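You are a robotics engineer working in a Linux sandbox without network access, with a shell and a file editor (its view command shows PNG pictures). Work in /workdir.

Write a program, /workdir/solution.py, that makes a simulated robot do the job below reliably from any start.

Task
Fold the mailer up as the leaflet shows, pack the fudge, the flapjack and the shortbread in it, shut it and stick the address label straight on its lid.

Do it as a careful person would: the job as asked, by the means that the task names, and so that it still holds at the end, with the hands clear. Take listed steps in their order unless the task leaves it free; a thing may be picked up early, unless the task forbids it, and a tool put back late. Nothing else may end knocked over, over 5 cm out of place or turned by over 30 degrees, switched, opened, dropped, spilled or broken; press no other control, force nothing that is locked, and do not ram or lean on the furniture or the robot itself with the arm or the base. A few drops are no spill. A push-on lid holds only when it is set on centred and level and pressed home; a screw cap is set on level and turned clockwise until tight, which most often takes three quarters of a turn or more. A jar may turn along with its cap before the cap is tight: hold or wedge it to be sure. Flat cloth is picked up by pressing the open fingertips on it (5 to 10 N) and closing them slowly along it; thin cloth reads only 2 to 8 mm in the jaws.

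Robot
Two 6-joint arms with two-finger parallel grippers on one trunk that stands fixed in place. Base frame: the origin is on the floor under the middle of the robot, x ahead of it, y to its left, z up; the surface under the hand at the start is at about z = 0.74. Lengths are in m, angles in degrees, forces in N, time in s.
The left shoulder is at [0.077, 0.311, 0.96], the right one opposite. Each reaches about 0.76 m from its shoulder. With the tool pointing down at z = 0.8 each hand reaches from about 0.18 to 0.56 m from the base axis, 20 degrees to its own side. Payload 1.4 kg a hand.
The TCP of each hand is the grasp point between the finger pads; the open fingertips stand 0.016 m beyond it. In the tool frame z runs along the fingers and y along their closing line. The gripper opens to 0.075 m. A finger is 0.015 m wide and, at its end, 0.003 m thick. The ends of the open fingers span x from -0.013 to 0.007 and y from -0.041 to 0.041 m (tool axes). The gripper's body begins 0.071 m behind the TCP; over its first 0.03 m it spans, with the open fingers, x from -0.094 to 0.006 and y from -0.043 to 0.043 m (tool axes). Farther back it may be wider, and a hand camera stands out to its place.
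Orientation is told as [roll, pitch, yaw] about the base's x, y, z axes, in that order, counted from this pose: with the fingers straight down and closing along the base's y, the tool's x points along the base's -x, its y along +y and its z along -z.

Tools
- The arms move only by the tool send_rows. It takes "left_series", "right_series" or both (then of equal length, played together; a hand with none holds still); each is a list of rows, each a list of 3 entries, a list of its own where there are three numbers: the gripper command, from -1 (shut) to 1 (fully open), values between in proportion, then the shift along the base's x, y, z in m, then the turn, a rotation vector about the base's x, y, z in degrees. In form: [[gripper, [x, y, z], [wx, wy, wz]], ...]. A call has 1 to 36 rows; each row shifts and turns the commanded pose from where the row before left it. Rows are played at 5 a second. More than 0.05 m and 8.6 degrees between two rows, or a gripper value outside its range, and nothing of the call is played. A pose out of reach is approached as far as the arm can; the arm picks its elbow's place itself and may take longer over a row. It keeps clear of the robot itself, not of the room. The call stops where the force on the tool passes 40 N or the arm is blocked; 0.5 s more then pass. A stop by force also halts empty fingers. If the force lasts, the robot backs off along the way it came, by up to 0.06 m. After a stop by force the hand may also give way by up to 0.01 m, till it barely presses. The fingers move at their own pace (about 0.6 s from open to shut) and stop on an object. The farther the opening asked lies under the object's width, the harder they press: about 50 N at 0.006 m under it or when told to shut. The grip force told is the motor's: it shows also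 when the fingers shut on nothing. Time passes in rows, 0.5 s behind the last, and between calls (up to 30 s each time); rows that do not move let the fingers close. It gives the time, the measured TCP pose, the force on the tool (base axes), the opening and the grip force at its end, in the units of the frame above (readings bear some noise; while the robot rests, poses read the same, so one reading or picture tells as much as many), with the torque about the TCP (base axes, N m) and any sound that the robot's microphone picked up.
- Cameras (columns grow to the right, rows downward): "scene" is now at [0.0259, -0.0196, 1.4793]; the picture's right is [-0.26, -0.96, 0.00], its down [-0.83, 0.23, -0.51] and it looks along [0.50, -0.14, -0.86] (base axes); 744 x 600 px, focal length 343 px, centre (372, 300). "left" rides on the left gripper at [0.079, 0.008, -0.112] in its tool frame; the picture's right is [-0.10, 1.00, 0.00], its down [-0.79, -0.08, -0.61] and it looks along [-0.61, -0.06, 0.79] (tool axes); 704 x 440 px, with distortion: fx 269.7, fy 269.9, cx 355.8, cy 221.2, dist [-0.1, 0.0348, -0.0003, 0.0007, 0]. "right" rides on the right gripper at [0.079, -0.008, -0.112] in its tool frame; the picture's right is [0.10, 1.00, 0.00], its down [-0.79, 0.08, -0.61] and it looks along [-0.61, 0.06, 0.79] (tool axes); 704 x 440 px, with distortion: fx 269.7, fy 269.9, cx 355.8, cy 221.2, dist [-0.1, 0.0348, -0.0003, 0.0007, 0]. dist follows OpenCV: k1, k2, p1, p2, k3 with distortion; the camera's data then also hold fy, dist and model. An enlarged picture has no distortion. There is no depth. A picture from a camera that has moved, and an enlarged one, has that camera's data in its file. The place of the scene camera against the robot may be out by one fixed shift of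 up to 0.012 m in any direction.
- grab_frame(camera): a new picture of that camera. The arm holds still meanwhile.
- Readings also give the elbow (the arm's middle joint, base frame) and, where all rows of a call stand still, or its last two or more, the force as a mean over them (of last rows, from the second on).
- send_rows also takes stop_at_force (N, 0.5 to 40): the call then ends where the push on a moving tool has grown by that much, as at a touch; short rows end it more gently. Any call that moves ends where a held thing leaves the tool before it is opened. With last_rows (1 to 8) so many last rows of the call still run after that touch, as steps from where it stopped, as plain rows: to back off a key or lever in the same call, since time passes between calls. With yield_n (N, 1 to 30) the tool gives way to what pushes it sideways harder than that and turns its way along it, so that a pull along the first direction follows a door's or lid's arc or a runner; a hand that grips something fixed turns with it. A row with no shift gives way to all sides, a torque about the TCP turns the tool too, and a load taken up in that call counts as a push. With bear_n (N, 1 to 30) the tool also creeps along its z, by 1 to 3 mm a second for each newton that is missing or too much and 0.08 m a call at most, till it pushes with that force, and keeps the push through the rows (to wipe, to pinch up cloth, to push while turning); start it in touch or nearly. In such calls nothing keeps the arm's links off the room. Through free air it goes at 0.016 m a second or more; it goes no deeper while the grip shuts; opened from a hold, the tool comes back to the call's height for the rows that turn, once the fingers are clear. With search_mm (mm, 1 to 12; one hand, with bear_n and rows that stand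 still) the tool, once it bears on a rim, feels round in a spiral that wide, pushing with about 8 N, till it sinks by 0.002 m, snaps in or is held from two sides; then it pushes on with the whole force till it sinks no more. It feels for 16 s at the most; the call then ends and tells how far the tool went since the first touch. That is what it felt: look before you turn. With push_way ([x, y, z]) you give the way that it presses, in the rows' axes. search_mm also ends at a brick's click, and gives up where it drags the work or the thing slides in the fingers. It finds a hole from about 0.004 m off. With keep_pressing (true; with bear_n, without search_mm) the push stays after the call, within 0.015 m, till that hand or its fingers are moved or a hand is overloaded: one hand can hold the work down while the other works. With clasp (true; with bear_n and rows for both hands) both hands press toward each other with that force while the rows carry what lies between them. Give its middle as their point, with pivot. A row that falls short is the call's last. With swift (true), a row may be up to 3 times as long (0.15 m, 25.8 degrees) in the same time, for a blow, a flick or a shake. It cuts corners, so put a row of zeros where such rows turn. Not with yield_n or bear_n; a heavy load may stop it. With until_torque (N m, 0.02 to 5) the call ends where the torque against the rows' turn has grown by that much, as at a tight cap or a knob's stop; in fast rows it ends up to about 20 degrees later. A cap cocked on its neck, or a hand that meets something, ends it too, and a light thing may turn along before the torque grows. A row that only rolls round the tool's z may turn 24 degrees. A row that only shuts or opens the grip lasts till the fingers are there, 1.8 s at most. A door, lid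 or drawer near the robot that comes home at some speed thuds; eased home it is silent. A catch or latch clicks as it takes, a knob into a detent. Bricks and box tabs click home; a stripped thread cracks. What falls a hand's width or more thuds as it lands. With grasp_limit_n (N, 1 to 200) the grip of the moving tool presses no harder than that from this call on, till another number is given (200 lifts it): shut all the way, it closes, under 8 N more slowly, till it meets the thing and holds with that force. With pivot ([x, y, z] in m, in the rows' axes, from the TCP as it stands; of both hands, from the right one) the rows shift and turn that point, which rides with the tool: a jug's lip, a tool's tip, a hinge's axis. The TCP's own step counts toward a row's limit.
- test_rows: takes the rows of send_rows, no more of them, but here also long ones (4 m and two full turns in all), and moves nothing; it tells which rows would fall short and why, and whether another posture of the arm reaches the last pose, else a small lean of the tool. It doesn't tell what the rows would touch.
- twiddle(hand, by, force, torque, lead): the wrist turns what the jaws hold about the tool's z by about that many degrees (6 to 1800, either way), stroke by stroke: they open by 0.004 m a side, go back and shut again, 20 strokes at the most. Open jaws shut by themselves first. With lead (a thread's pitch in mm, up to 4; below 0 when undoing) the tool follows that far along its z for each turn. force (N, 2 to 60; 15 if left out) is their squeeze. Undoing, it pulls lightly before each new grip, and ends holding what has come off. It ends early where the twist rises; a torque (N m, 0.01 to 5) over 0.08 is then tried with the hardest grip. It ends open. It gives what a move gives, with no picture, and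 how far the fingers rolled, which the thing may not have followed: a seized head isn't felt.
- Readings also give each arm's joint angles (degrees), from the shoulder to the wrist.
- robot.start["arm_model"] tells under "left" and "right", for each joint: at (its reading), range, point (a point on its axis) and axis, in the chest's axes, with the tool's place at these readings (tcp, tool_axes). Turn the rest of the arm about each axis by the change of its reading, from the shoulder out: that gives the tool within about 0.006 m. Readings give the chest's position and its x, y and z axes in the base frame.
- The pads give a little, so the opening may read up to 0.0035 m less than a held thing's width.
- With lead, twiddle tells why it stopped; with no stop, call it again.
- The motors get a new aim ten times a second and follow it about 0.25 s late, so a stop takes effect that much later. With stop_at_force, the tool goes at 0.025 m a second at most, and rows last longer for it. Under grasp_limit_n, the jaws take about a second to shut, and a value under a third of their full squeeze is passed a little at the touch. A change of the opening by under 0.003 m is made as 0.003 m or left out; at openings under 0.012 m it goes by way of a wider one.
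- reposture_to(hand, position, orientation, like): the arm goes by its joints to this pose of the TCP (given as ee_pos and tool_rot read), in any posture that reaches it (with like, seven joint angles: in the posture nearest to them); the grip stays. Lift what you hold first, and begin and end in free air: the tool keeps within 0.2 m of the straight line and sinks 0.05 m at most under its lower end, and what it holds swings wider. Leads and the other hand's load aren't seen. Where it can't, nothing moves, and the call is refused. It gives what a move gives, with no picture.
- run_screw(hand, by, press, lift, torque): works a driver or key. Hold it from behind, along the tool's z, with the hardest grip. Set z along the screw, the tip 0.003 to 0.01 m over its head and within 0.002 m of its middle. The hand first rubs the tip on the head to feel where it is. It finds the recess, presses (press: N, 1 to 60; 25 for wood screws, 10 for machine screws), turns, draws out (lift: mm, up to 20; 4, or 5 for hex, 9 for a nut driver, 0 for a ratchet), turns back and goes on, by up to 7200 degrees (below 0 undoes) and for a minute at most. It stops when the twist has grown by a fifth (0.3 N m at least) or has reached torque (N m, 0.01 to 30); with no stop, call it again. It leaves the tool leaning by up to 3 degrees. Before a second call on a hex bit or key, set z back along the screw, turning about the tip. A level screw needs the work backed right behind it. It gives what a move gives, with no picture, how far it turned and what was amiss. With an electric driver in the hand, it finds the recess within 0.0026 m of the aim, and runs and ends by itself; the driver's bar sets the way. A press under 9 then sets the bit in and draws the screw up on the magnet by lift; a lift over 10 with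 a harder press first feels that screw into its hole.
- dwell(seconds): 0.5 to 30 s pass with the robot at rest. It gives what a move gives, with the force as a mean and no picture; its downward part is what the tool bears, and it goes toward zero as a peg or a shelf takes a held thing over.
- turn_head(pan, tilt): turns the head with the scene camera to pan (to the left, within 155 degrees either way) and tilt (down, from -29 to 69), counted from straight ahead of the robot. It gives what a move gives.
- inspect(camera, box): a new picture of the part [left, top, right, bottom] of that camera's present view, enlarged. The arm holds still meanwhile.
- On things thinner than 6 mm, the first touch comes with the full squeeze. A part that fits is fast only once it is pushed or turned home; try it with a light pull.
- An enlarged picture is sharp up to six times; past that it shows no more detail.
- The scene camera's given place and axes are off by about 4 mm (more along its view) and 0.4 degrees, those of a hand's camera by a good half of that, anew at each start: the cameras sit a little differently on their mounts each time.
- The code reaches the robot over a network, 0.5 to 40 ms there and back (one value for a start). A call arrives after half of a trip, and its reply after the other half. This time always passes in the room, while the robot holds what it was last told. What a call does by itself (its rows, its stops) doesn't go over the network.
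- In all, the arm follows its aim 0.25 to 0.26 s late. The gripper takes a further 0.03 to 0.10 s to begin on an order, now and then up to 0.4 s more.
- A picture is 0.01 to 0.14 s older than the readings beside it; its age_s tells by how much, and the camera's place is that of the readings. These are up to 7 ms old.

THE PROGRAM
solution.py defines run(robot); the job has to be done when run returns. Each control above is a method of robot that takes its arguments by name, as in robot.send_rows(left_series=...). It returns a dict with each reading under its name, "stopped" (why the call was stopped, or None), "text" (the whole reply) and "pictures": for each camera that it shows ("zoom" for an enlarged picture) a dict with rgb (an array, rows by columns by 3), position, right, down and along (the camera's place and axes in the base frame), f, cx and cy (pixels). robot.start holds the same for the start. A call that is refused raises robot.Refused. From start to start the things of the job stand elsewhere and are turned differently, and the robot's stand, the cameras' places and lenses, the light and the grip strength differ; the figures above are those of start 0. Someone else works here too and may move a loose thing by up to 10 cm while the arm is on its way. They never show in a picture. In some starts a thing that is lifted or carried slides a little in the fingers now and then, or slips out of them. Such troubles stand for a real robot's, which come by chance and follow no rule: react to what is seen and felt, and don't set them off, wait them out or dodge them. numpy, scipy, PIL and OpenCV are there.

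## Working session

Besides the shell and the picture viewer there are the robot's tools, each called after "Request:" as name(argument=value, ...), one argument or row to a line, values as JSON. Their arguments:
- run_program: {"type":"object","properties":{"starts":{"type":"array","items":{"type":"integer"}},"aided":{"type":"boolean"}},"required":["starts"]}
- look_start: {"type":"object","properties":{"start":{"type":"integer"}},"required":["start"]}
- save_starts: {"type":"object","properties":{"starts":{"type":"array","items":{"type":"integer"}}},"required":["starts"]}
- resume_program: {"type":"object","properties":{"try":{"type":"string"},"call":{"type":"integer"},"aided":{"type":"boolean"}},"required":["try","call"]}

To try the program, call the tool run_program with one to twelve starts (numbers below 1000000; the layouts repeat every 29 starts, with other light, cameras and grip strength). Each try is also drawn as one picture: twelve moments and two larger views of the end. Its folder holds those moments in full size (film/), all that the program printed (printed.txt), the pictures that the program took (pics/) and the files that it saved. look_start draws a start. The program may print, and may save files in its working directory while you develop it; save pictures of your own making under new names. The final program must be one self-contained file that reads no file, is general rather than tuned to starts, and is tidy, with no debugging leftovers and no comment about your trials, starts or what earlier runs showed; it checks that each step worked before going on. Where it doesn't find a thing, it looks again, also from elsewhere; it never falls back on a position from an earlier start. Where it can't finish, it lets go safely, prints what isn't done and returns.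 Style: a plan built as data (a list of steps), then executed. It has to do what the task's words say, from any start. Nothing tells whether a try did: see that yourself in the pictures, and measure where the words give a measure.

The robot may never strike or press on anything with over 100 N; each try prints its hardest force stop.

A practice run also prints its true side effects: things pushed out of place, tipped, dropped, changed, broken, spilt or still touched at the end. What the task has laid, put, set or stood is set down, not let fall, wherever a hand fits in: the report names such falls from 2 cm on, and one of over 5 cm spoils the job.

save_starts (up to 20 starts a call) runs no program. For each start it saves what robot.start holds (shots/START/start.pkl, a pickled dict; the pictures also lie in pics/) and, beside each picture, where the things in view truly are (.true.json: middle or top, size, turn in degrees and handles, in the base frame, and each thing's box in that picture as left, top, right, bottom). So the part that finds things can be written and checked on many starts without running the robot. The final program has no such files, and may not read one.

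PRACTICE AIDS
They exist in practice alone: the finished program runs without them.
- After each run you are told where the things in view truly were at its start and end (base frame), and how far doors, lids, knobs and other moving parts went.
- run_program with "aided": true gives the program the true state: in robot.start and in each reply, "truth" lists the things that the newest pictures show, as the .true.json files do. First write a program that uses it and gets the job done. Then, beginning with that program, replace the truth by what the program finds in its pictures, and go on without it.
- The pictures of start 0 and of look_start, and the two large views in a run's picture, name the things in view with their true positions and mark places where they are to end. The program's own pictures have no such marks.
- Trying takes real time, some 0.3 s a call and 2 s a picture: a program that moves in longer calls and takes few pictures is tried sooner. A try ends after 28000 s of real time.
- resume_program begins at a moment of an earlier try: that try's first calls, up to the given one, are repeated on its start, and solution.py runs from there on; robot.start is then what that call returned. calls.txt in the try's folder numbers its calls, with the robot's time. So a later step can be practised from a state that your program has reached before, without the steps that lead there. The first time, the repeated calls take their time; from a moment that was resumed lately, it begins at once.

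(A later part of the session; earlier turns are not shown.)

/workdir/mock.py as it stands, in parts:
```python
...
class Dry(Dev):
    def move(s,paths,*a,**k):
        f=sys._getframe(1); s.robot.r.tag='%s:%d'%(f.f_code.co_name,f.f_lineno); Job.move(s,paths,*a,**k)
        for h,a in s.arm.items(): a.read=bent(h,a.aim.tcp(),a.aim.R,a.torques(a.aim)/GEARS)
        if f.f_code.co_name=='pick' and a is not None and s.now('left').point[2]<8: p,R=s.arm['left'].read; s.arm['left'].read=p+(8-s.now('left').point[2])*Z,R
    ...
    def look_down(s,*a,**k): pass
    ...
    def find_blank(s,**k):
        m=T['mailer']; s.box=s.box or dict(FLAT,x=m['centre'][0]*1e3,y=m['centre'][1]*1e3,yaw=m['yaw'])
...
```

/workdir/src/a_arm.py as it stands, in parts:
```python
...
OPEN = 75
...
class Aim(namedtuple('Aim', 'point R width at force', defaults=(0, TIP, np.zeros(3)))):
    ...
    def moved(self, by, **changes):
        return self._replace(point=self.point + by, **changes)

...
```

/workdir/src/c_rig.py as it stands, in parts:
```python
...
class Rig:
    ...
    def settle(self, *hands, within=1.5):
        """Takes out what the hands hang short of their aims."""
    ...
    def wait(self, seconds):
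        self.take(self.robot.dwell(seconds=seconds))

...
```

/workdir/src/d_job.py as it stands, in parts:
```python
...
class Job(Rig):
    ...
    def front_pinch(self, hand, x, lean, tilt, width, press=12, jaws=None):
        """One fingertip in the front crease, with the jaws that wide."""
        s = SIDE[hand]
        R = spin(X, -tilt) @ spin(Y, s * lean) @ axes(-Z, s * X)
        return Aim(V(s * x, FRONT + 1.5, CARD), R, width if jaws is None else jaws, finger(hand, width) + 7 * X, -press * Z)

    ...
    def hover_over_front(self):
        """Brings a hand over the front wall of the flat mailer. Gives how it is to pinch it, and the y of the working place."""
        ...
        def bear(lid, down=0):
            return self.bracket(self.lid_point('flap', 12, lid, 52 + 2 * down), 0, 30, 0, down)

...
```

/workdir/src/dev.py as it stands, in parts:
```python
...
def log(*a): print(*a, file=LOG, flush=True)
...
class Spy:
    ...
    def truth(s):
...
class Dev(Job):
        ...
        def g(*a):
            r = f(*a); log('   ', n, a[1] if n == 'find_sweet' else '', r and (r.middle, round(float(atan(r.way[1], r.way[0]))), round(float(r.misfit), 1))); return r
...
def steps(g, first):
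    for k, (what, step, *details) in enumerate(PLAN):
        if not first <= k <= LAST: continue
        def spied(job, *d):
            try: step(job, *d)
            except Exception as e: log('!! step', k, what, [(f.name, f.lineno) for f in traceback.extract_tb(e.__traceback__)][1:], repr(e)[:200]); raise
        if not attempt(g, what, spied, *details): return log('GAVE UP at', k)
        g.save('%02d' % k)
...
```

Request:
resume_program(
  try="063_start7",
  call=29,
  aided=true,
)

```text
start 7: the program ran to its end; ended at 62 s after 26 calls; force stops 1, the hardest at 40 N; side effects: bakes box front is still touched; picture: runs/064_start7/film.png
truly, at the start (base frame, m): mailer middle [0.361, -0.134, 0.741], turned -96.0 degrees; fudge middle [0.312, 0.199, 0.756], turned -107.0 degrees; mailer inside top [0.365, -0.134, 0.743], turned -96.0 degrees; flapjack middle [0.396, 0.178, 0.756], turned -104.0 degrees; shortbread middle [0.481, 0.157, 0.756], turned -101.0 degrees; address label middle [0.389, -0.547, 0.815], turned -72.0 degrees; mailer left front ear middle [0.28, -0.002, 0.741], turned to -0.0 degrees (shut 90.0, open 0.0); mailer right outer wall middle [0.347, -0.266, 0.741], turned to 0.0 degrees (shut 90.0, open 0.0); mailer front wall middle [0.266, -0.124, 0.741], turned to 0.0 degrees (shut 90.0, open 0.0); mailer right front ear middle [0.254, -0.246, 0.741], turned to -0.0 degrees (shut 90.0, open 0.0); mailer left wall top middle [0.379, 0.036, 0.741], turned to 0.0 degrees (shut 90.0, open 0.0); mailer right wall top middle [0.343, -0.304, 0.741], turned to 0.0 degrees (shut 90.0, open 0.0); mailer left outer wall middle [0.375, -0.002, 0.741], turned to 0.0 degrees (shut 90.0, open 0.0); mailer left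 inner wall middle [0.383, 0.073, 0.741], turned to 0.0 degrees (shut 90.0, open 0.0); mailer back wall middle [0.457, -0.144, 0.741], turned to -0.0 degrees (shut 90.0, open 0.0); mailer right back ear middle [0.442, -0.266, 0.741], turned to 0.0 degrees (shut 90.0, open 0.0)
truly, at the end (base frame, m): mailer middle [0.359, -0.138, 0.742], turned -95.0 degrees; fudge middle [0.312, 0.199, 0.756], turned -107.0 degrees; mailer inside top [0.363, -0.139, 0.743], turned -95.0 degrees; flapjack middle [0.396, 0.178, 0.756], turned -104.0 degrees; shortbread middle [0.481, 0.157, 0.756], turned -101.0 degrees; address label middle [0.389, -0.547, 0.815], turned -72.0 degrees; mailer left front ear middle [0.276, -0.008, 0.742], turned to 0.3 degrees (shut 90.0, open 0.0); mailer front wall middle [0.264, -0.13, 0.742], turned to 0.1 degrees (shut 90.0, open 0.0); mailer left outer wall middle [0.371, -0.006, 0.742], turned to 0.1 degrees (shut 90.0, open 0.0); mailer left wall top middle [0.375, 0.032, 0.742], turned to -0.0 degrees (shut 90.0, open 0.0); mailer left inner wall middle [0.378, 0.069, 0.742], turned to -0.0 degrees (shut 90.0, open 0.0); mailer left back ear middle [0.465, -0.025, 0.742], turned to 0.0 degrees (shut 90.0, open 0.0); mailer right front ear middle [0.254, -0.252, 0.742], turned to 0.2 degrees (shut 90.0, open 0.0); mailer back wall middle [0.455, -0.147, 0.742], turned to -0.1 degrees (shut 90.0, open 0.0); mailer right inner wall middle [0.34, -0.345, 0.742], turned to 0.1 degrees (shut 90.0, open 0.0); mailer right outer wall middle [0.347, -0.271, 0.742], turned to -0.0 degrees (shut 90.0, open 0.0)
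truly, parts that move: mailer left front ear turns from 90 (shut) to 0 (open) degrees: -0 at the start, -0 to 0.3 on the way, 0.3 at the end; mailer right outer wall turns from 90 (shut) to 0 (open) degrees: 0 at the start, 0 to 0.3 on the way, -0 at the end; mailer front wall turns from 90 (shut) to 0 (open) degrees: 0 at the start, 0 to 7.3 on the way, 0.1 at the end; mailer right front ear turns from 90 (shut) to 0 (open) degrees: -0 at the start, -0 to 0.2 on the way, 0.2 at the end; mailer left wall top turns from 90 (shut) to 0 (open) degrees: 0 at the start, 0 to 0 on the way, -0 at the end; mailer right wall top turns from 90 (shut) to 0 (open) degrees: 0 at the start, 0 to 0.1 on the way, 0.1 at the end; mailer left outer wall turns from 90 (shut) to 0 (open) degrees: 0 at the start, 0 to 0.1 on the way, 0.1 at the end; mailer left inner wall turns from 90 (shut) to 0 (open) degrees: 0 at the start, 0 to 0 on the way, -0 at the end
Trouble('the arm was stopped: stopped in row 4 (left hand): the force on the tool passed its limit at 40 N (the readings are from after the stop); the commanded pose is now the measured one')
```

```bash
cd /workdir && cat > lq <<'E'
#!/bin/bash
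# lq [run] [regex to drop]: compact log
d=$(ls -d /workdir/runs/$1* | tail -1); echo $d
sed -E 's/LAB\([^)]*\)\[[^]]*\] ?//; s/(fear[LR]|bear[LR]|outer[LR]|top[LR]|inner[LR])=(87|88|89|90|91|92|93) ?//g; s/stops so far[^N]*N //; s/\[ +/[/g; s/  +/ /g; s/\. / /g; s/\.\]/]/g; s/ t0\)/)/' $d/log.txt | grep -v -E "settle|zoom|SOUND|${2:-zzz}" | cut -c1-${W:-190}
E
chmod +x lq; ./lq 064
```

```text
/workdir/runs/064_start7
 fit (362.2 -135.5|-96.5) q0.70 
32 33s hover_over_front:862 l [-2.9 1 2.4][-0 -0.2 0.1] F[0 1 1] w74.9/0 M(361 -134 0|-96) 
 fit (362.2 -135.5|-96.5) q0.71 
('left', 70, 35)
--- variant -5 9 12
 fit (362.8 -138.5|-95.5) q0.35 
36 35s main:1529 l [-1 1.4 1.7][-0.2 -0.3 -0.3] F[-1 0 2] w74.9/0 M(361 -134 0|-96) 
38 38s main:1531 l [0 -0.3 3.5][-1.4 -1.6 1.7] F[-3 0 15] w74.6/0 M(361 -134 0|-96) 
39 40s main:1532 l [1.5 -6 2.2][-2.1 -1.9 0.4] F[-3 -3 14] w59.0/11 M(359 -134 1|-96) 
40 41s main:1534 l [0.5 -9.7 1.6][-1.6 -0.6 0.3] F[-3 -5 17] w57.2/8 M(359 -134 1|-96) front=4
41 42s main:1534 l [0.3 -6.8 0.2][-1.1 -0.4 0.2] F[0 -2 14] w48.6/0 M(358 -134 1|-96) 
42 44s main:1534 l [-0.3 -6.9 -0.9][-1.6 0.3 0.1] F[-3 -5 14] w48.4/0 M(358 -134 1|-96) 
43 45s main:1535 l [-2.5 -5 -4.7][-1.2 0.6 0.2] F[0 -1 -5] w74.9/0 M(361 -135 1|-96) 
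--- variant -5 15 18
 fit (363.4 -141.2|-94.9) q0.32 
47 50s main:1529 l [1.4 -1.2 1.5][-0.1 0.1 0.4] F[0 1 2] w74.6/0 M(361 -136 1|-96) 
49 53s main:1531 l [-1.2 -0.6 1.7][-2.5 -1.9 1.9] F[-4 0 25] w74.1/0 M(361 -136 1|-96) 
50 55s main:1532 l [-0.1 -3.4 1.7][-2.5 -2 1.4] F[-5 -2 24] w67.3/9 M(358 -137 1|-95) 
51 56s main:1534 l [-1.4 -2.5 1.2][-0.8 -0.7 1.5] F[-2 -4 22] w67.1/15 M(358 -137 1|-95) front=3
52 58s main:1534 l [-2.1 -2.5 0.5][-0.1 -0.2 1.5] F[-3 -6 24] w67.1/13 M(358 -137 1|-95) front=7
53 60s main:1534 l [-0.9 0.9 -1.6][0.2 -0.1 0.5] F[-1 -2 20] w52.3/0 M(358 -137 1|-95) 
54 61s main:1535 l [-2.2 -2.5 -5.1][-0.6 0.2 0.1] F[4 5 -4] w74.6/0 M(359 -138 1|-95) 
55 STOP stopped in row 4 (left hand): the force on the tool passed its limit a
EXC [('run', 1517), ('main', 1537), ('move', 623)] Trouble('the arm was stopped: stopped in row 4 (left hand): the force on the tool passed its limit at 40 N (the readings are from after the
```

```bash
cd /workdir && cat > e.py <<'E'
TRIES=1
def main(g):
    style, y = g.hover_over_front(); hand = style[0]; log(style)
    def pinch(*how, ahead=0, **more):
        a = g.front_pinch(*style, *how, **more); return a._replace(force=a.force + ahead * Y)
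    for t0, lim, press, ahead in ((-2,9,12,8),(-2,14,16,10),(-2,14,16,0),(-2,20,20,12),(-2,9,12,6),(-2,14,16,7)):
        log('--- variant', t0, lim, press, ahead)
        g.look_down(hand); 
        Job.move(g, {hand: [pinch(t0, OPEN, 0).moved(18 * Z)]})
        g.settle(hand)
        g.move({hand: [pinch(t0, OPEN, 0), pinch(t0, OPEN, 7), pinch(t0, OPEN, press)]}, step=7, rest=1)
        g.move({hand: [pinch(t0, 69, press, jaws=50, ahead=ahead/2)]}, rest=5, grasp_limit_n=lim)
        span = g.arm[hand].width
        g.move({hand: [pinch(t0, span, press, jaws=50, ahead=ahead)]}, rest=1)
        g.move({hand: [pinch(15, span, press, jaws=50, ahead=ahead)]}, turn=4, rest=1)
        g.wait(3)
        Job.move(g, {hand: [pinch(5, span, 5, jaws=50), pinch(5, OPEN, 5), pinch(0, OPEN, 0), pinch(0, OPEN, 0).moved(25*Z)]})
        flat = pinch(0, 30, 0).moved(-28*Y)
        Job.move(g, {hand: [flat.moved(20*Z), flat, flat._replace(force=-5*Z), flat._replace(force=-10*Z)]}, step=7, rest=8)
        Job.move(g, {hand: [flat, pinch(0, OPEN, 0).moved(55*Z)]}, rest=1)
        g.find_blank()
E
./mk 063_start7 00
```

```text
resume 063_start7 29
```

Request:
resume_program(
  try="063_start7",
  call=29,
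  aided=true,
)

```text
start 7: the program ran to its end; ended at 159 s after 89 calls; force stops 0; side effects: none; picture: runs/065_start7/film.png
truly, at the start (base frame, m): mailer middle [0.361, -0.134, 0.741], turned -96.0 degrees; fudge middle [0.312, 0.199, 0.756], turned -107.0 degrees; mailer inside top [0.365, -0.134, 0.743], turned -96.0 degrees; flapjack middle [0.396, 0.178, 0.756], turned -104.0 degrees; shortbread middle [0.481, 0.157, 0.756], turned -101.0 degrees; address label middle [0.389, -0.547, 0.815], turned -72.0 degrees; mailer left front ear middle [0.28, -0.002, 0.741], turned to -0.0 degrees (shut 90.0, open 0.0); mailer right outer wall middle [0.347, -0.266, 0.741], turned to 0.0 degrees (shut 90.0, open 0.0); mailer front wall middle [0.266, -0.124, 0.741], turned to 0.0 degrees (shut 90.0, open 0.0); mailer right front ear middle [0.254, -0.246, 0.741], turned to -0.0 degrees (shut 90.0, open 0.0); mailer left wall top middle [0.379, 0.036, 0.741], turned to 0.0 degrees (shut 90.0, open 0.0); mailer right wall top middle [0.343, -0.304, 0.741], turned to 0.0 degrees (shut 90.0, open 0.0); mailer left outer wall middle [0.375, -0.002, 0.741], turned to 0.0 degrees (shut 90.0, open 0.0); mailer left inner wall middle [0.383, 0.073, 0.741], turned to 0.0 degrees (shut 90.0, open 0.0); mailer back wall middle [0.457, -0.144, 0.741], turned to -0.0 degrees (shut 90.0, open 0.0); mailer right back ear middle [0.442, -0.266, 0.741], turned to 0.0 degrees (shut 90.0, open 0.0)
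truly, at the end (base frame, m): mailer middle [0.519, -0.155, 0.742], turned -86.0 degrees; fudge middle [0.312, 0.199, 0.756], turned -107.0 degrees; mailer inside top [0.523, -0.154, 0.743], turned -86.0 degrees; flapjack middle [0.397, 0.179, 0.756], turned -104.0 degrees; shortbread middle [0.481, 0.158, 0.756], turned -101.0 degrees; address label middle [0.389, -0.547, 0.815], turned -72.0 degrees; mailer left front ear middle [0.417, -0.039, 0.743], turned to 0.4 degrees (shut 90.0, open 0.0); mailer front wall middle [0.424, -0.161, 0.743], turned to 2.4 degrees (shut 90.0, open 0.0); mailer left outer wall middle [0.51, -0.022, 0.742], turned to 0.0 degrees (shut 90.0, open 0.0); mailer left wall top middle [0.508, 0.016, 0.742], turned to -0.1 degrees (shut 90.0, open 0.0); mailer left inner wall middle [0.506, 0.053, 0.742], turned to -0.0 degrees (shut 90.0, open 0.0); mailer right front ear middle [0.433, -0.283, 0.743], turned to 0.1 degrees (shut 90.0, open 0.0); mailer back wall middle [0.615, -0.148, 0.742], turned to -0.2 degrees (shut 90.0, open 0.0); mailer right outer wall middle [0.528, -0.287, 0.742], turned to 0.0 degrees (shut 90.0, open 0.0); mailer right wall top middle [0.53, -0.325, 0.742], turned to -0.0 degrees (shut 90.0, open 0.0); home bakes board middle [0.397, 0.179, 0.744], turned -104.0 degrees
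truly, parts that move: mailer left front ear turns from 90 (shut) to 0 (open) degrees: -0 at the start, -0 to 0.4 on the way, 0.4 at the end; mailer right outer wall turns from 90 (shut) to 0 (open) degrees: 0 at the start, 0 to 0.1 on the way, 0 at the end; mailer front wall turns from 90 (shut) to 0 (open) degrees: 0 at the start, 0 to 16.7 on the way, 2.4 at the end; mailer right front ear turns from 90 (shut) to 0 (open) degrees: -0 at the start, -0 to 0.1 on the way, 0.1 at the end; mailer left wall top turns from 90 (shut) to 0 (open) degrees: 0 at the start, -0.1 to 0 on the way, -0.1 at the end; mailer right wall top turns from 90 (shut) to 0 (open) degrees: 0 at the start, 0 to 0 on the way, -0 at the end; mailer left outer wall turns from 90 (shut) to 0 (open) degrees: 0 at the start, 0 to 0.4 on the way, 0 at the end; mailer left inner wall turns from 90 (shut) to 0 (open) degrees: 0 at the start, 0 to 0 on the way, -0 at the end
```

```bash
cd /workdir && ./lq 065 fit
```

```text
/workdir/runs/065_start7
32 33s hover_over_front:862 l [-2.7 1.4 2.7][-0 0 0.3] F[1 2 1] w74.9/0 M(361 -134 0|-96) 
('left', 70, 35)
--- variant -2 9 12 8
38 37s main:1532 l [0.3 -0.6 1.7][0.1 -0.8 -0 ] F[1 1 14] w74.9/0 M(361 -134 1|-96) 
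39 39s main:1533 l [-2.4 0.5 0.9][0.1 -0.2 0.4] F[1 -5 11] w65.0/8 M(361 -134 1|-96) 
40 41s main:1535 l [-13.1 26.5 4.2][3.7 1.8 4.2] F[2 -2 8] w51.5/0 M(396 -138 0|-98) 
41 42s main:1536 l [-14.1 29.6 -1.8][5.9 3.4 2.1] F[-1 -6 9] w51.0/0 M(400 -139 1|-97) 
42 wait 3 M(400 -139 1|-97) 
--- variant -2 14 16 10
51 57s main:1532 l [-2.3 1.6 1.1][-0.1 -0.1 0.1] F[-3 -3 18] w74.9/0 M(391 -144 1|-96) 
52 59s main:1533 l [-3.5 1.5 0.5][-0.1 -0.1 0.6] F[-2 -8 18] w68.6/9 M(391 -144 1|-96) 
53 60s main:1535 l [-13.5 37.6 6.1][5.1 0.3 4.9] F[3 2 12] w54.3/0 M(435 -148 0|-97) 
54 62s main:1536 l [-20.1 47.9 -1.8][9.7 3.4 3 ] F[-2 -5 12] w51.0/0 M(448 -149 1|-97) 
55 wait 3 M(448 -149 1|-97) 
--- variant -2 14 16 0
64 77s main:1532 l [0.9 0.8 1.1][-0.1 -0.5 -0.1] F[-2 -4 20] w74.6/0 M(432 -157 1|-93) 
65 79s main:1533 l [0.6 0.2 0.8][0 -0.7 0.1] F[-5 -5 19] w68.4/9 M(432 -157 1|-93) 
66 80s main:1535 l [0.6 -0.1 0.9][0 -0.7 0.1] F[-4 -4 19] w68.4/9 M(432 -157 1|-93) 
67 82s main:1536 l [0 0 -0.1][0.8 -0.1 -0.2] F[-3 -6 17] w67.1/10 M(432 -157 0|-93) front=17
68 wait 3 M(432 -157 0|-93) front=17
--- variant -2 20 20 12
79 99s main:1532 l [-2.1 -2.1 -0.6][-0.3 0.2 0.5] F[-1 0 23] w74.6/0 M(433 -157 1|-93) front=2
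80 101s main:1533 l [-2.2 -0.6 0.2][0.1 -0 0.7] F[-2 -8 20] w64.5/19 M(432 -157 1|-93) front=2
81 102s main:1535 l [-7.9 9.1 0.3][0.8 0.8 1.8] F[1 -9 18] w52.5/8 M(451 -155 1|-94) 
82 104s main:1536 l [-15 54.6 -1 ][12.5 3.2 1.7] F[0 -8 12] w52.3/7 M(501 -152 1|-94) front=4
83 wait 3 M(501 -152 1|-94) front=4
--- variant -2 9 12 6
94 121s main:1532 l [1.2 0.7 0.5][-0.6 0.5 0.4] F[-9 -8 17] w74.6/0 M(467 -154 1|-89) front=2
95 123s main:1533 l [-0.4 1.6 0.3][0.1 0.5 0.8] F[-2 -5 15] w69.7/7 M(468 -155 1|-89) front=2
96 124s main:1535 l [-1.2 7.2 0.5][0.5 0.4 1.4] F[-4 -9 13] w61.9/7 M(477 -155 1|-89) front=2
97 126s main:1536 l [-1.8 28.4 0.2][6.5 0.6 1 ] F[-1 -5 11] w57.2/11 M(502 -154 1|-89) front=12
98 wait 3 M(502 -154 1|-89) front=12
--- variant -2 14 16 7
109 143s main:1532 l [-0.5 -1.6 0.7][-0.2 -0.5 0.2] F[1 -2 19] w74.6/0 M(496 -156 1|-89) 
110 145s main:1533 l [-2.1 -0.5 0.5][0.2 -0.6 0.4] F[-2 -6 16] w64.7/11 M(495 -156 1|-89) 
111 147s main:1535 l [-4.9 3.2 -0 ][0.4 -0.6 0.5] F[-2 -7 15] w59.8/11 M(503 -154 1|-89) 
112 148s main:1536 l [-4.5 27.2 -0.3][6.6 0.5 0.2] F[-1 -7 14] w59.5/9 M(529 -154 1|-89) front=11
113 wait 3 M(529 -154 1|-89) front=11
```

```bash
cd /workdir && cat > e.py <<'E'
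TRIES=1
def main(g):
    steps(g,0)
    style, y = g.hover_over_front(); hand = style[0]; log(style)
    def pinch(*how, ahead=0, **more):
        a = g.front_pinch(*style, *how, **more); return a._replace(force=a.force + ahead * Y)
    for t0, lim, press, ahead in ((-2,14,16,0),(-2,18,22,0),(-3,14,20,0),(-2,12,22,0),(-2,14,16,2),(-3,20,24,0)):
        g.look_down(hand); 
        Job.move(g, {hand: [pinch(t0, OPEN, 0).moved(18 * Z)]})
        g.settle(hand)
        Job.move(g, {hand: [pinch(t0, OPEN, 0), pinch(t0, OPEN, 7), pinch(t0, OPEN, 12), pinch(t0, OPEN, press)]}, step=7, rest=1)
        Job.move(g, {hand: [pinch(t0, 69, press, jaws=50, ahead=ahead)]}, rest=5, grasp_limit_n=lim)
        span = g.arm[hand].width
        log('--- variant', t0, lim, press, ahead, 'span %.1f'%span, g.robot.truth()[:20])
        g.move({hand: [pinch(11, span, press, jaws=50, ahead=ahead)]}, turn=4, rest=3)
        Job.move(g, {hand: [pinch(3, span, 9, jaws=50), pinch(3, OPEN, 5), pinch(0, OPEN, 0), pinch(0, OPEN, 0).moved(25*Z)]})
        flat = pinch(0, 30, 0).moved(-28*Y)
        Job.move(g, {hand: [flat.moved(20*Z), flat, flat._replace(force=-5*Z), flat._replace(force=-10*Z)]}, step=7, rest=8)
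        Job.move(g, {hand: [flat, pinch(0, OPEN, 0).moved(55*Z)]}, rest=1)
        g.find_blank()
LAST=0
E
./mk
```

```text
(no output)
```

Request:
run_program(
  starts=[0,1,7],
  aided=true,
)

```text
start 0: the program ran to its end; ended at 121 s after 97 calls; force stops 0; side effects: none; picture: runs/066_start0/film.png
truly, at the start (base frame, m): mailer middle [0.452, -0.091, 0.741], turned -61.0 degrees; fudge middle [0.386, 0.269, 0.756], turned -99.0 degrees; mailer inside top [0.456, -0.089, 0.743], turned -61.0 degrees; flapjack middle [0.472, 0.259, 0.756], turned -96.0 degrees; shortbread middle [0.559, 0.25, 0.756], turned -93.0 degrees; address label middle [0.478, -0.478, 0.815], turned -63.0 degrees; orange t-shirt middle [0.421, 0.461, 0.751], its own corners (two of the hem, then the upper outer ends) [[0.54, 0.485, 0.753], [0.538, 0.42, 0.749], [0.452, 0.391, 0.749], [0.453, 0.534, 0.751]], the middle of its top edge [0.546, 0.464, 0.748], 27% lying open; label feeder middle [0.511, -0.46, 0.777], turned -63.0 degrees; mailer right front ear middle [0.43, -0.244, 0.741], turned to -0.0 degrees (shut 90.0, open 0.0); home bakes board middle [0.472, 0.259, 0.744], turned -96.0 degrees; mailer front wall middle [0.369, -0.138, 0.741], turned to 0.0 degrees (shut 90.0, open 0.0); mailer right inner wall middle [0.554, -0.272, 0.741], turned to 0.0 degrees (shut 90.0, open 0.0); mailer right wall top middle [0.536, -0.24, 0.741], turned to 0.0 degrees (shut 90.0, open 0.0); mailer right outer wall middle [0.517, -0.207, 0.741], turned to 0.0 degrees (shut 90.0, open 0.0); mailer left inner wall middle [0.35, 0.091, 0.741], turned to 0.0 degrees (shut 90.0, open 0.0)
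truly, at the end (base frame, m): mailer middle [0.465, -0.09, 0.742], turned -61.0 degrees; fudge middle [0.386, 0.269, 0.756], turned -99.0 degrees; mailer inside top [0.469, -0.088, 0.743], turned -61.0 degrees; flapjack middle [0.472, 0.259, 0.756], turned -96.0 degrees; address label middle [0.478, -0.478, 0.815], turned -63.0 degrees; mailer front wall middle [0.382, -0.136, 0.742], turned to 0.1 degrees (shut 90.0, open 0.0); mailer left front ear middle [0.323, -0.028, 0.742], turned to 0.4 degrees (shut 90.0, open 0.0); mailer left outer wall middle [0.401, 0.027, 0.742], turned to 0.0 degrees (shut 90.0, open 0.0); mailer right front ear middle [0.442, -0.243, 0.742], turned to 0.1 degrees (shut 90.0, open 0.0); mailer left wall top middle [0.383, 0.06, 0.742], turned to -0.0 degrees (shut 90.0, open 0.0); mailer left inner wall middle [0.365, 0.092, 0.742], turned to -0.0 degrees (shut 90.0, open 0.0); mailer right outer wall middle [0.53, -0.206, 0.742], turned to 0.1 degrees (shut 90.0, open 0.0); mailer back wall middle [0.55, -0.043, 0.742], turned to -0.1 degrees (shut 90.0, open 0.0); mailer right wall top middle [0.548, -0.239, 0.742], turned to -0.1 degrees (shut 90.0, open 0.0); mailer right back ear middle [0.608, -0.151, 0.742], turned to 0.0 degrees (shut 90.0, open 0.0); mailer right inner wall middle [0.566, -0.272, 0.742], turned to -0.0 degrees (shut 90.0, open 0.0)
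truly, parts that move: mailer right front ear turns from 90 (shut) to 0 (open) degrees: -0 at the start, -0 to 0.1 on the way, 0.1 at the end; mailer front wall turns from 90 (shut) to 0 (open) degrees: 0 at the start, 0 to 11.5 on the way, 0.1 at the end; mailer right inner wall turns from 90 (shut) to 0 (open) degrees: 0 at the start, 0 to 0 on the way, -0 at the end; mailer right wall top turns from 90 (shut) to 0 (open) degrees: 0 at the start, -0.1 to 0 on the way, -0.1 at the end; mailer right outer wall turns from 90 (shut) to 0 (open) degrees: 0 at the start, 0 to 0.1 on the way, 0.1 at the end; mailer left inner wall turns from 90 (shut) to 0 (open) degrees: 0 at the start, 0 to 0 on the way, -0 at the end; mailer left wall top turns from 90 (shut) to 0 (open) degrees: 0 at the start, 0 to 0 on the way, -0 at the end; mailer left outer wall turns from 90 (shut) to 0 (open) degrees: 0 at the start, 0 to 0.5 on the way, 0 at the end

start 1: the program ran to its end; ended at 55 s after 53 calls; force stops 1, the hardest at 40 N; side effects: bakes box is still touched; picture: runs/066_start1/film.png
truly, at the start (base frame, m): mailer middle [0.474, 0.014, 0.741], turned -123.0 degrees; fudge middle [0.406, 0.292, 0.756], turned -75.0 degrees; mailer inside top [0.477, 0.012, 0.743], turned -123.0 degrees; flapjack middle [0.488, 0.319, 0.756], turned -72.0 degrees; shortbread middle [0.571, 0.347, 0.756], turned -69.0 degrees; address label middle [0.451, -0.29, 0.815], turned -111.0 degrees; mailer right front ear middle [0.327, -0.036, 0.741], turned to -0.0 degrees (shut 90.0, open 0.0); orange t-shirt middle [0.421, 0.561, 0.751], its own corners (two of the hem, then the upper outer ends) [[0.54, 0.585, 0.753], [0.538, 0.52, 0.749], [0.452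, 0.491, 0.749], [0.453, 0.634, 0.751]], the middle of its top edge [0.546, 0.564, 0.748], 27% lying open; mailer right wall top middle [0.38, -0.129, 0.741], turned to 0.0 degrees (shut 90.0, open 0.0); mailer right inner wall middle [0.36, -0.16, 0.741], turned to 0.0 degrees (shut 90.0, open 0.0); mailer right outer wall middle [0.401, -0.097, 0.741], turned to 0.0 degrees (shut 90.0, open 0.0); mailer front wall middle [0.394, 0.067, 0.741], turned to 0.0 degrees (shut 90.0, open 0.0); mailer right back ear middle [0.486, -0.14, 0.741], turned to 0.0 degrees (shut 90.0, open 0.0); mailer back wall middle [0.554, -0.039, 0.741], turned to -0.0 degrees (shut 90.0, open 0.0); mailer left front ear middle [0.462, 0.168, 0.741], turned to -0.0 degrees (shut 90.0, open 0.0); home bakes board middle [0.488, 0.319, 0.744], turned -72.0 degrees
truly, at the end (base frame, m): mailer middle [0.478, 0.015, 0.742], turned -124.0 degrees; fudge middle [0.406, 0.292, 0.756], turned -75.0 degrees; mailer inside top [0.482, 0.013, 0.743], turned -124.0 degrees; flapjack middle [0.488, 0.319, 0.756], turned -72.0 degrees; shortbread middle [0.571, 0.347, 0.756], turned -69.0 degrees; address label middle [0.451, -0.29, 0.815], turned -111.0 degrees; mailer front wall middle [0.399, 0.069, 0.742], turned to 0.3 degrees (shut 90.0, open 0.0); mailer right front ear middle [0.331, -0.033, 0.742], turned to 0.0 degrees (shut 90.0, open 0.0); mailer right outer wall middle [0.404, -0.095, 0.742], turned to 0.1 degrees (shut 90.0, open 0.0); mailer right wall top middle [0.382, -0.126, 0.742], turned to -0.0 degrees (shut 90.0, open 0.0); mailer left front ear middle [0.469, 0.17, 0.742], turned to 0.0 degrees (shut 90.0, open 0.0); mailer right inner wall middle [0.361, -0.157, 0.742],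 turned to -0.0 degrees (shut 90.0, open 0.0); mailer back wall middle [0.558, -0.039, 0.742], turned to -0.0 degrees (shut 90.0, open 0.0); mailer left outer wall middle [0.553, 0.125, 0.742], turned to 0.0 degrees (shut 90.0, open 0.0); mailer right back ear middle [0.488, -0.139, 0.742], turned to 0.0 degrees (shut 90.0, open 0.0); mailer left wall top middle [0.574, 0.157, 0.742], turned to -0.0 degrees (shut 90.0, open 0.0)
truly, parts that move: mailer right front ear turns from 90 (shut) to 0 (open) degrees: -0 at the start, -0 to -0 on the way, 0 at the end; mailer right wall top turns from 90 (shut) to 0 (open) degrees: 0 at the start, 0 to 0 on the way, -0 at the end; mailer right inner wall turns from 90 (shut) to 0 (open) degrees: 0 at the start, 0 to 0 on the way, -0 at the end; mailer right outer wall turns from 90 (shut) to 0 (open) degrees: 0 at the start, 0 to 0.1 on the way, 0.1 at the end; mailer front wall turns from 90 (shut) to 0 (open) degrees: 0 at the start, 0 to 11.1 on the way, 0.3 at the end; mailer right back ear turns from 90 (shut) to 0 (open) degrees: 0 at the start, 0 to 0 on the way, 0 at the end; mailer back wall turns from 90 (shut) to 0 (open) degrees: -0 at the start, -0.1 to -0 on the way, -0 at the end; mailer left front ear turns from 90 (shut) to 0 (open) degrees: -0 at the start, -0 to -0 on the way, 0 at the end
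Trouble('the arm was stopped: stopped in row 4 (right hand): the force on the tool passed its limit at 40 N (the readings are from after the stop); the commanded pose is now the measured one')

start 7: the program ran to its end; ended at 112 s after 93 calls; force stops 0; side effects: bakes box is still touched; bakes box front is still touched; picture: runs/066_start7/film.png
truly, at the start (base frame, m): mailer middle [0.361, -0.134, 0.741], turned -96.0 degrees; fudge middle [0.312, 0.199, 0.756], turned -107.0 degrees; mailer inside top [0.365, -0.134, 0.743], turned -96.0 degrees; flapjack middle [0.396, 0.178, 0.756], turned -104.0 degrees; shortbread middle [0.481, 0.157, 0.756], turned -101.0 degrees; address label middle [0.389, -0.547, 0.815], turned -72.0 degrees; mailer left front ear middle [0.28, -0.002, 0.741], turned to -0.0 degrees (shut 90.0, open 0.0); mailer right outer wall middle [0.347, -0.266, 0.741], turned to 0.0 degrees (shut 90.0, open 0.0); mailer front wall middle [0.266, -0.124, 0.741], turned to 0.0 degrees (shut 90.0, open 0.0); mailer right front ear middle [0.254, -0.246, 0.741], turned to -0.0 degrees (shut 90.0, open 0.0); mailer left wall top middle [0.379, 0.036, 0.741], turned to 0.0 degrees (shut 90.0, open 0.0); mailer right wall top middle [0.343, -0.304, 0.741], turned to 0.0 degrees (shut 90.0, open 0.0); mailer left outer wall middle [0.375, -0.002, 0.741], turned to 0.0 degrees (shut 90.0, open 0.0); mailer left inner wall middle [0.383, 0.073, 0.741], turned to 0.0 degrees (shut 90.0, open 0.0); mailer back wall middle [0.457, -0.144, 0.741], turned to -0.0 degrees (shut 90.0, open 0.0); mailer right back ear middle [0.442, -0.266, 0.741], turned to 0.0 degrees (shut 90.0, open 0.0)
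truly, at the end (base frame, m): mailer middle [0.359, -0.137, 0.742], turned -95.0 degrees; fudge middle [0.312, 0.199, 0.756], turned -107.0 degrees; mailer inside top [0.363, -0.137, 0.743], turned -95.0 degrees; flapjack middle [0.396, 0.178, 0.756], turned -104.0 degrees; shortbread middle [0.481, 0.157, 0.756], turned -101.0 degrees; address label middle [0.389, -0.547, 0.815], turned -72.0 degrees; mailer left front ear middle [0.274, -0.007, 0.742], turned to 1.0 degrees (shut 90.0, open 0.0); mailer front wall middle [0.263, -0.129, 0.742], turned to 0.0 degrees (shut 90.0, open 0.0); mailer left outer wall middle [0.369, -0.004, 0.742], turned to 0.0 degrees (shut 90.0, open 0.0); mailer left wall top middle [0.372, 0.033, 0.742], turned to -0.0 degrees (shut 90.0, open 0.0); mailer left inner wall middle [0.375, 0.071, 0.742], turned to -0.0 degrees (shut 90.0, open 0.0); mailer left back ear middle [0.463, -0.022, 0.742], turned to 0.1 degrees (shut 90.0, open 0.0); mailer right front ear middle [0.254, -0.251, 0.742], turned to 0.0 degrees (shut 90.0, open 0.0); mailer back wall middle [0.454, -0.145, 0.742], turned to -0.0 degrees (shut 90.0, open 0.0); mailer right inner wall middle [0.342, -0.344, 0.742], turned to -0.0 degrees (shut 90.0, open 0.0); mailer right outer wall middle [0.348, -0.27, 0.742], turned to 0.1 degrees (shut 90.0, open 0.0)
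truly, parts that move: mailer left front ear turns from 90 (shut) to 0 (open) degrees: -0 at the start, -0 to 1 on the way, 1 at the end; mailer right outer wall turns from 90 (shut) to 0 (open) degrees: 0 at the start, 0 to 0.2 on the way, 0.1 at the end; mailer front wall turns from 90 (shut) to 0 (open) degrees: 0 at the start, 0 to 12.9 on the way, 0 at the end; mailer right front ear turns from 90 (shut) to 0 (open) degrees: -0 at the start, -0 to -0 on the way, 0 at the end; mailer left wall top turns from 90 (shut) to 0 (open) degrees: 0 at the start, 0 to 0 on the way, -0 at the end; mailer right wall top turns from 90 (shut) to 0 (open) degrees: 0 at the start, -0.1 to 0 on the way, -0.1 at the end; mailer left outer wall turns from 90 (shut) to 0 (open) degrees: 0 at the start, 0 to 0.1 on the way, 0 at the end; mailer left inner wall turns from 90 (shut) to 0 (open) degrees: 0 at the start, 0 to 0 on the way, -0 at the end
Trouble('the arm was stopped: out of reach')
```

```bash
cd /workdir && for s in 0 1 7; do ./lq 066_start$s "fit|find_|cal |stand_as|hover"; done
```

```text
/workdir/runs/066_start0
== saved 00 at call 29 28s M(452 -91 0|-61) 
('left', 40, 25)
--- variant -2 14 16 0 span 64.4 M(451 -92 1|-61) 
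40 41s main:1536 l [1.4 -3.7 2.2][0.6 -0.3 -0.3] F[-4 -3 18] w64.4/8 M(451 -92 0|-61) front=11
--- variant -2 18 22 0 span 67.2 M(452 -92 1|-61) 
51 56s main:1536 l [-0 -4.5 -0.3][0.6 0 -0.2] F[0 -2 25] w66.1/15 M(452 -92 1|-61) front=12
--- variant -3 14 20 0 span 67.3 M(454 -92 1|-61) 
61 70s main:1536 l [1.1 -3.4 1.4][1.1 -0.4 -0.2] F[-3 -2 22] w67.0/9 M(454 -92 0|-61) front=11
--- variant -2 12 22 0 span 68.2 M(455 -93 1|-61) 
71 85s main:1536 l [2.6 -2.6 1.2][1.5 -0.7 -0.5] F[-5 -2 24] w67.7/7 M(455 -93 0|-61) front=11
--- variant -2 14 16 2 span 66.1 M(456 -93 1|-60) 
81 99s main:1536 l [1.7 -3.3 1.7][0.9 -0.1 -0.4] F[-4 -5 18] w64.8/8 M(456 -93 0|-60) front=11
--- variant -3 20 24 0 span 63.8 M(459 -92 1|-61) 
92 114s main:1536 l [0.2 -7.7 -0 ][0.7 -0.1 -0.4] F[-5 -3 26] w62.7/19 M(459 -92 1|-61) front=11
/workdir/runs/066_start1
== saved 00 at call 29 27s M(474 14 0|-123) 
('right', 40, 25)
--- variant -2 14 16 0 span 67.5 M(472 15 1|-123) 
42 42s main:1536 r [-1 -0.9 1.3][1.3 0.2 -0.2] F[4 -2 19] w67.2/9 M(472 15 0|-123) front=11
53 STOP stopped in row 4 (right hand): the force on the tool passed its limit 
EXC [('run', 1517), ('main', 1533), ('move', 623)] Trouble('the arm was stopped: stopped in row 4 (right hand): the force on the tool passed its limit at 40 N (the readings are from after th
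/workdir/runs/066_start7
== saved 00 at call 29 28s M(361 -134 0|-96) 
('left', 70, 35)
--- variant -2 14 16 0 span 67.6 M(360 -134 1|-96)
41 42s main:1536 l [-1.2 0.1 0.6][1 0.4 0.2] F[-3 -5 20] w67.1/12 M(360 -134 1|-96) front=12
--- variant -2 18 22 0 span 66.8 M(359 -134 1|-96)
52 57s main:1536 l [-0.9 -2.5 -0.8][-0.1 0.3 0.2] F[-2 -6 25] w65.0/15 M(359 -134 1|-96) front=13
--- variant -3 14 20 0 span 69.2 M(360 -135 1|-95)
62 71s main:1536 l [-1.1 -0 0.6][0.6 0.4 0.6] F[-2 -5 23] w68.6/11 M(360 -135 1|-95) front=13
--- variant -2 12 22 0 span 67.6 M(358 -136 1|-95)
73 86s main:1536 l [-1.7 -1.4 -0.4][1.1 0.4 0.2] F[-4 -5 25] w67.3/8 M(358 -136 1|-95) front=12
--- variant -2 14 16 2 span 67.3 M(358 -137 1|-95)
84 101s main:1536 l [-1.7 -1 0.6][0.8 0 0.1] F[-3 -6 19] w67.1/10 M(358 -137 0|-95) front=12
EXC [('run', 1517), ('main', 1532), ('move', 623)] Trouble('the arm was stopped: out of reach')
```

```bash
cd /workdir && sed -n '1532,1533p' solution.py | cut -c1-150; tail -5 runs/066_start1/calls.txt | cut -c1-300; tail -12 runs/063_start8/log.txt | cut -c1-260; cat geo.py
```

```text
        Job.move(g, {hand: [pinch(t0, OPEN, 0), pinch(t0, OPEN, 7), pinch(t0, OPEN, 12), pinch(t0, OPEN, press)]}, step=7, rest=1)
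        Job.move(g, {hand: [pinch(t0, 69, press, jaws=50, ahead=ahead)]}, rest=5, grasp_limit_n=lim)
49 49.6 s send_rows
50 50.5 s send_rows
51 51.5 s send_rows
52 53.4 s send_rows
53 54.5 s send_rows
75 92s raise_front:890 r [-1.3  2.2  2.2][ 0.1  0.6 -0. ] F[-2  4 -1] w75.0/0 M(337 -37 1|-85 t0) front=7
   fit (336.9 -34.9|-84.4) front=9 q0.49 
77 93s raise_front:879 r [-3.   3.   4.5][0.6 0.7 0.5] F[1 0 4] w75.0/0 M(337 -37 1|-85 t0) front=7
78 94s settle:648 r [-0.7  1.8  1.2][ 0.2  0.1 -0. ] F[0 0 0] w75.0/0 M(337 -37 1|-85 t0) front=7
79 95s settle:648 r [ 0.3 -0.4 -1. ][ 0.   0.1 -0.1] F[0 0 2] w75.0/0 M(337 -37 1|-85 t0) front=7
80 96s raise_front:881 r [0. 0. 0.][0. 0. 0.] F[ 2  1 15] w75.0/0 right hand out of reach, approached as far as the arm can: row 4 (row 4: the arm would meet the robot's body; short by 0.011 m and 3.0 degrees) M(337 -37 1|-85 t0) front=7
!! step 1 raise the front wall [('raise_front', 881), ('move', 1465), ('move', 623)] Trouble('the arm was stopped: out of reach')
81 98s withdraw:693 r [-0.  -0.1  0. ][ 0.  0. -0.] F[ 2  1 16] w75.0/0 M(337 -37 1|-85 t0) front=7
82 98s withdraw:693 r [0. 0. 0.][0. 0. 0.] F[-3  2  7] w75.0/0 right hand out of reach, approached as far as the arm can: row 1 (row 1: the arm would meet the robot's body; short by 0.015 m and 0.0 degrees) M(337 -37 1|-85 t0) front=7
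83 99s withdraw:693 r [0. 0. 0.][0. 0. 0.] F[-3  3  4] w75.0/0 right hand out of reach, approached as far as the arm can: row 1 (row 1: the arm would meet the robot's body; short by 0.019 m and 0.0 degrees) M(337 -37 1|-85 t0) front=7
85 101s park:679 r [0. 0. 0.][0. 0. 0.] F[-3  2  4] w69.2/0 right hand out of reach, approached as far as the arm can: row 1 (row 1: the arm would meet the robot's body; short by 0.032 m and 7.0 degrees) M(336 -38 1|-85 t0) front=7
GAVE UP at 1
# collision spheres for dry runs (needs a_arm loaded)
SP=np.load('/workdir/spheres.npy'); SP=np.r_[SP[6:7],SP[9:],[[0,x,y,-84,15] for x in(-82,-57,-32,-7) for y in(-26,0,26)],[[0,10,0,-125,6],[0,35,0,-122,6],[0,58,0,-120,6],[0,85,0,-116,16]]]
SP=np.r_[np.c_[SP,np.zeros(len(SP))],[[0,x,s*y,z,r,s] for s in(-1,1) for x,y,z,r in((-2,1,11,5),(-6,4,-10,8),(-16,4,-12,7),(-6,8,-35,11),(-30,8,-38,11),(-6,14,-62,12),(-30,14,-62,12),(-55,14,-62,12),(-80,14,-66,12),(-8,20,-78,12),(-80,20,-78,12))]]; LK=SP[:,0].astype(int)
def spheres(h,p,R,w=0):
    _,_,P,A=arm_shape(h,p,R); b,sh,e,wr,c,_=P; l=A[1]; k=A[4]; u=unit(c-wr); fa=unit(wr-e)
    O=np.array([p,c,wr]); M=np.array([R,np.c_[k,l,u],np.c_[cross(fa,l),l,fa]])
    return O[LK]+np.einsum('nij,nj->ni',M[LK],SP[:,1:4]+Y*SP[:,5:6]*w/2)
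def gap(PL,PR):
    a,b=spheres('left',*PL),spheres('right',*PR); return (np.linalg.norm(a[:,None]-b[None],axis=-1)-SP[:,4][:,None]-SP[:,4]).min()
def plate(h,p,R,w=0):
    a=spheres(h,p,R,w); d=np.c_[a[:,0]-154,a[:,2]-859]
    return (np.linalg.norm(np.maximum(d,0),axis=1)+np.minimum(d.max(1),0)-SP[:,4]-10)[LK<2].min()
def table(h,p,R,w=0):
    a=spheres(h,p,R,w); return (a[:,2]-740-SP[:,4])[(SP[:,3]<-30)|(LK>0)].min()
def margins(h,p,R,w=0):
    j,m,_,_=arm_shape(h,p,R); return m,np.minimum(j-JOINT_RANGE[:,0],JOINT_RANGE[:,1]-j).min(),plate(h,p,R,w),table(h,p,R,w)
```

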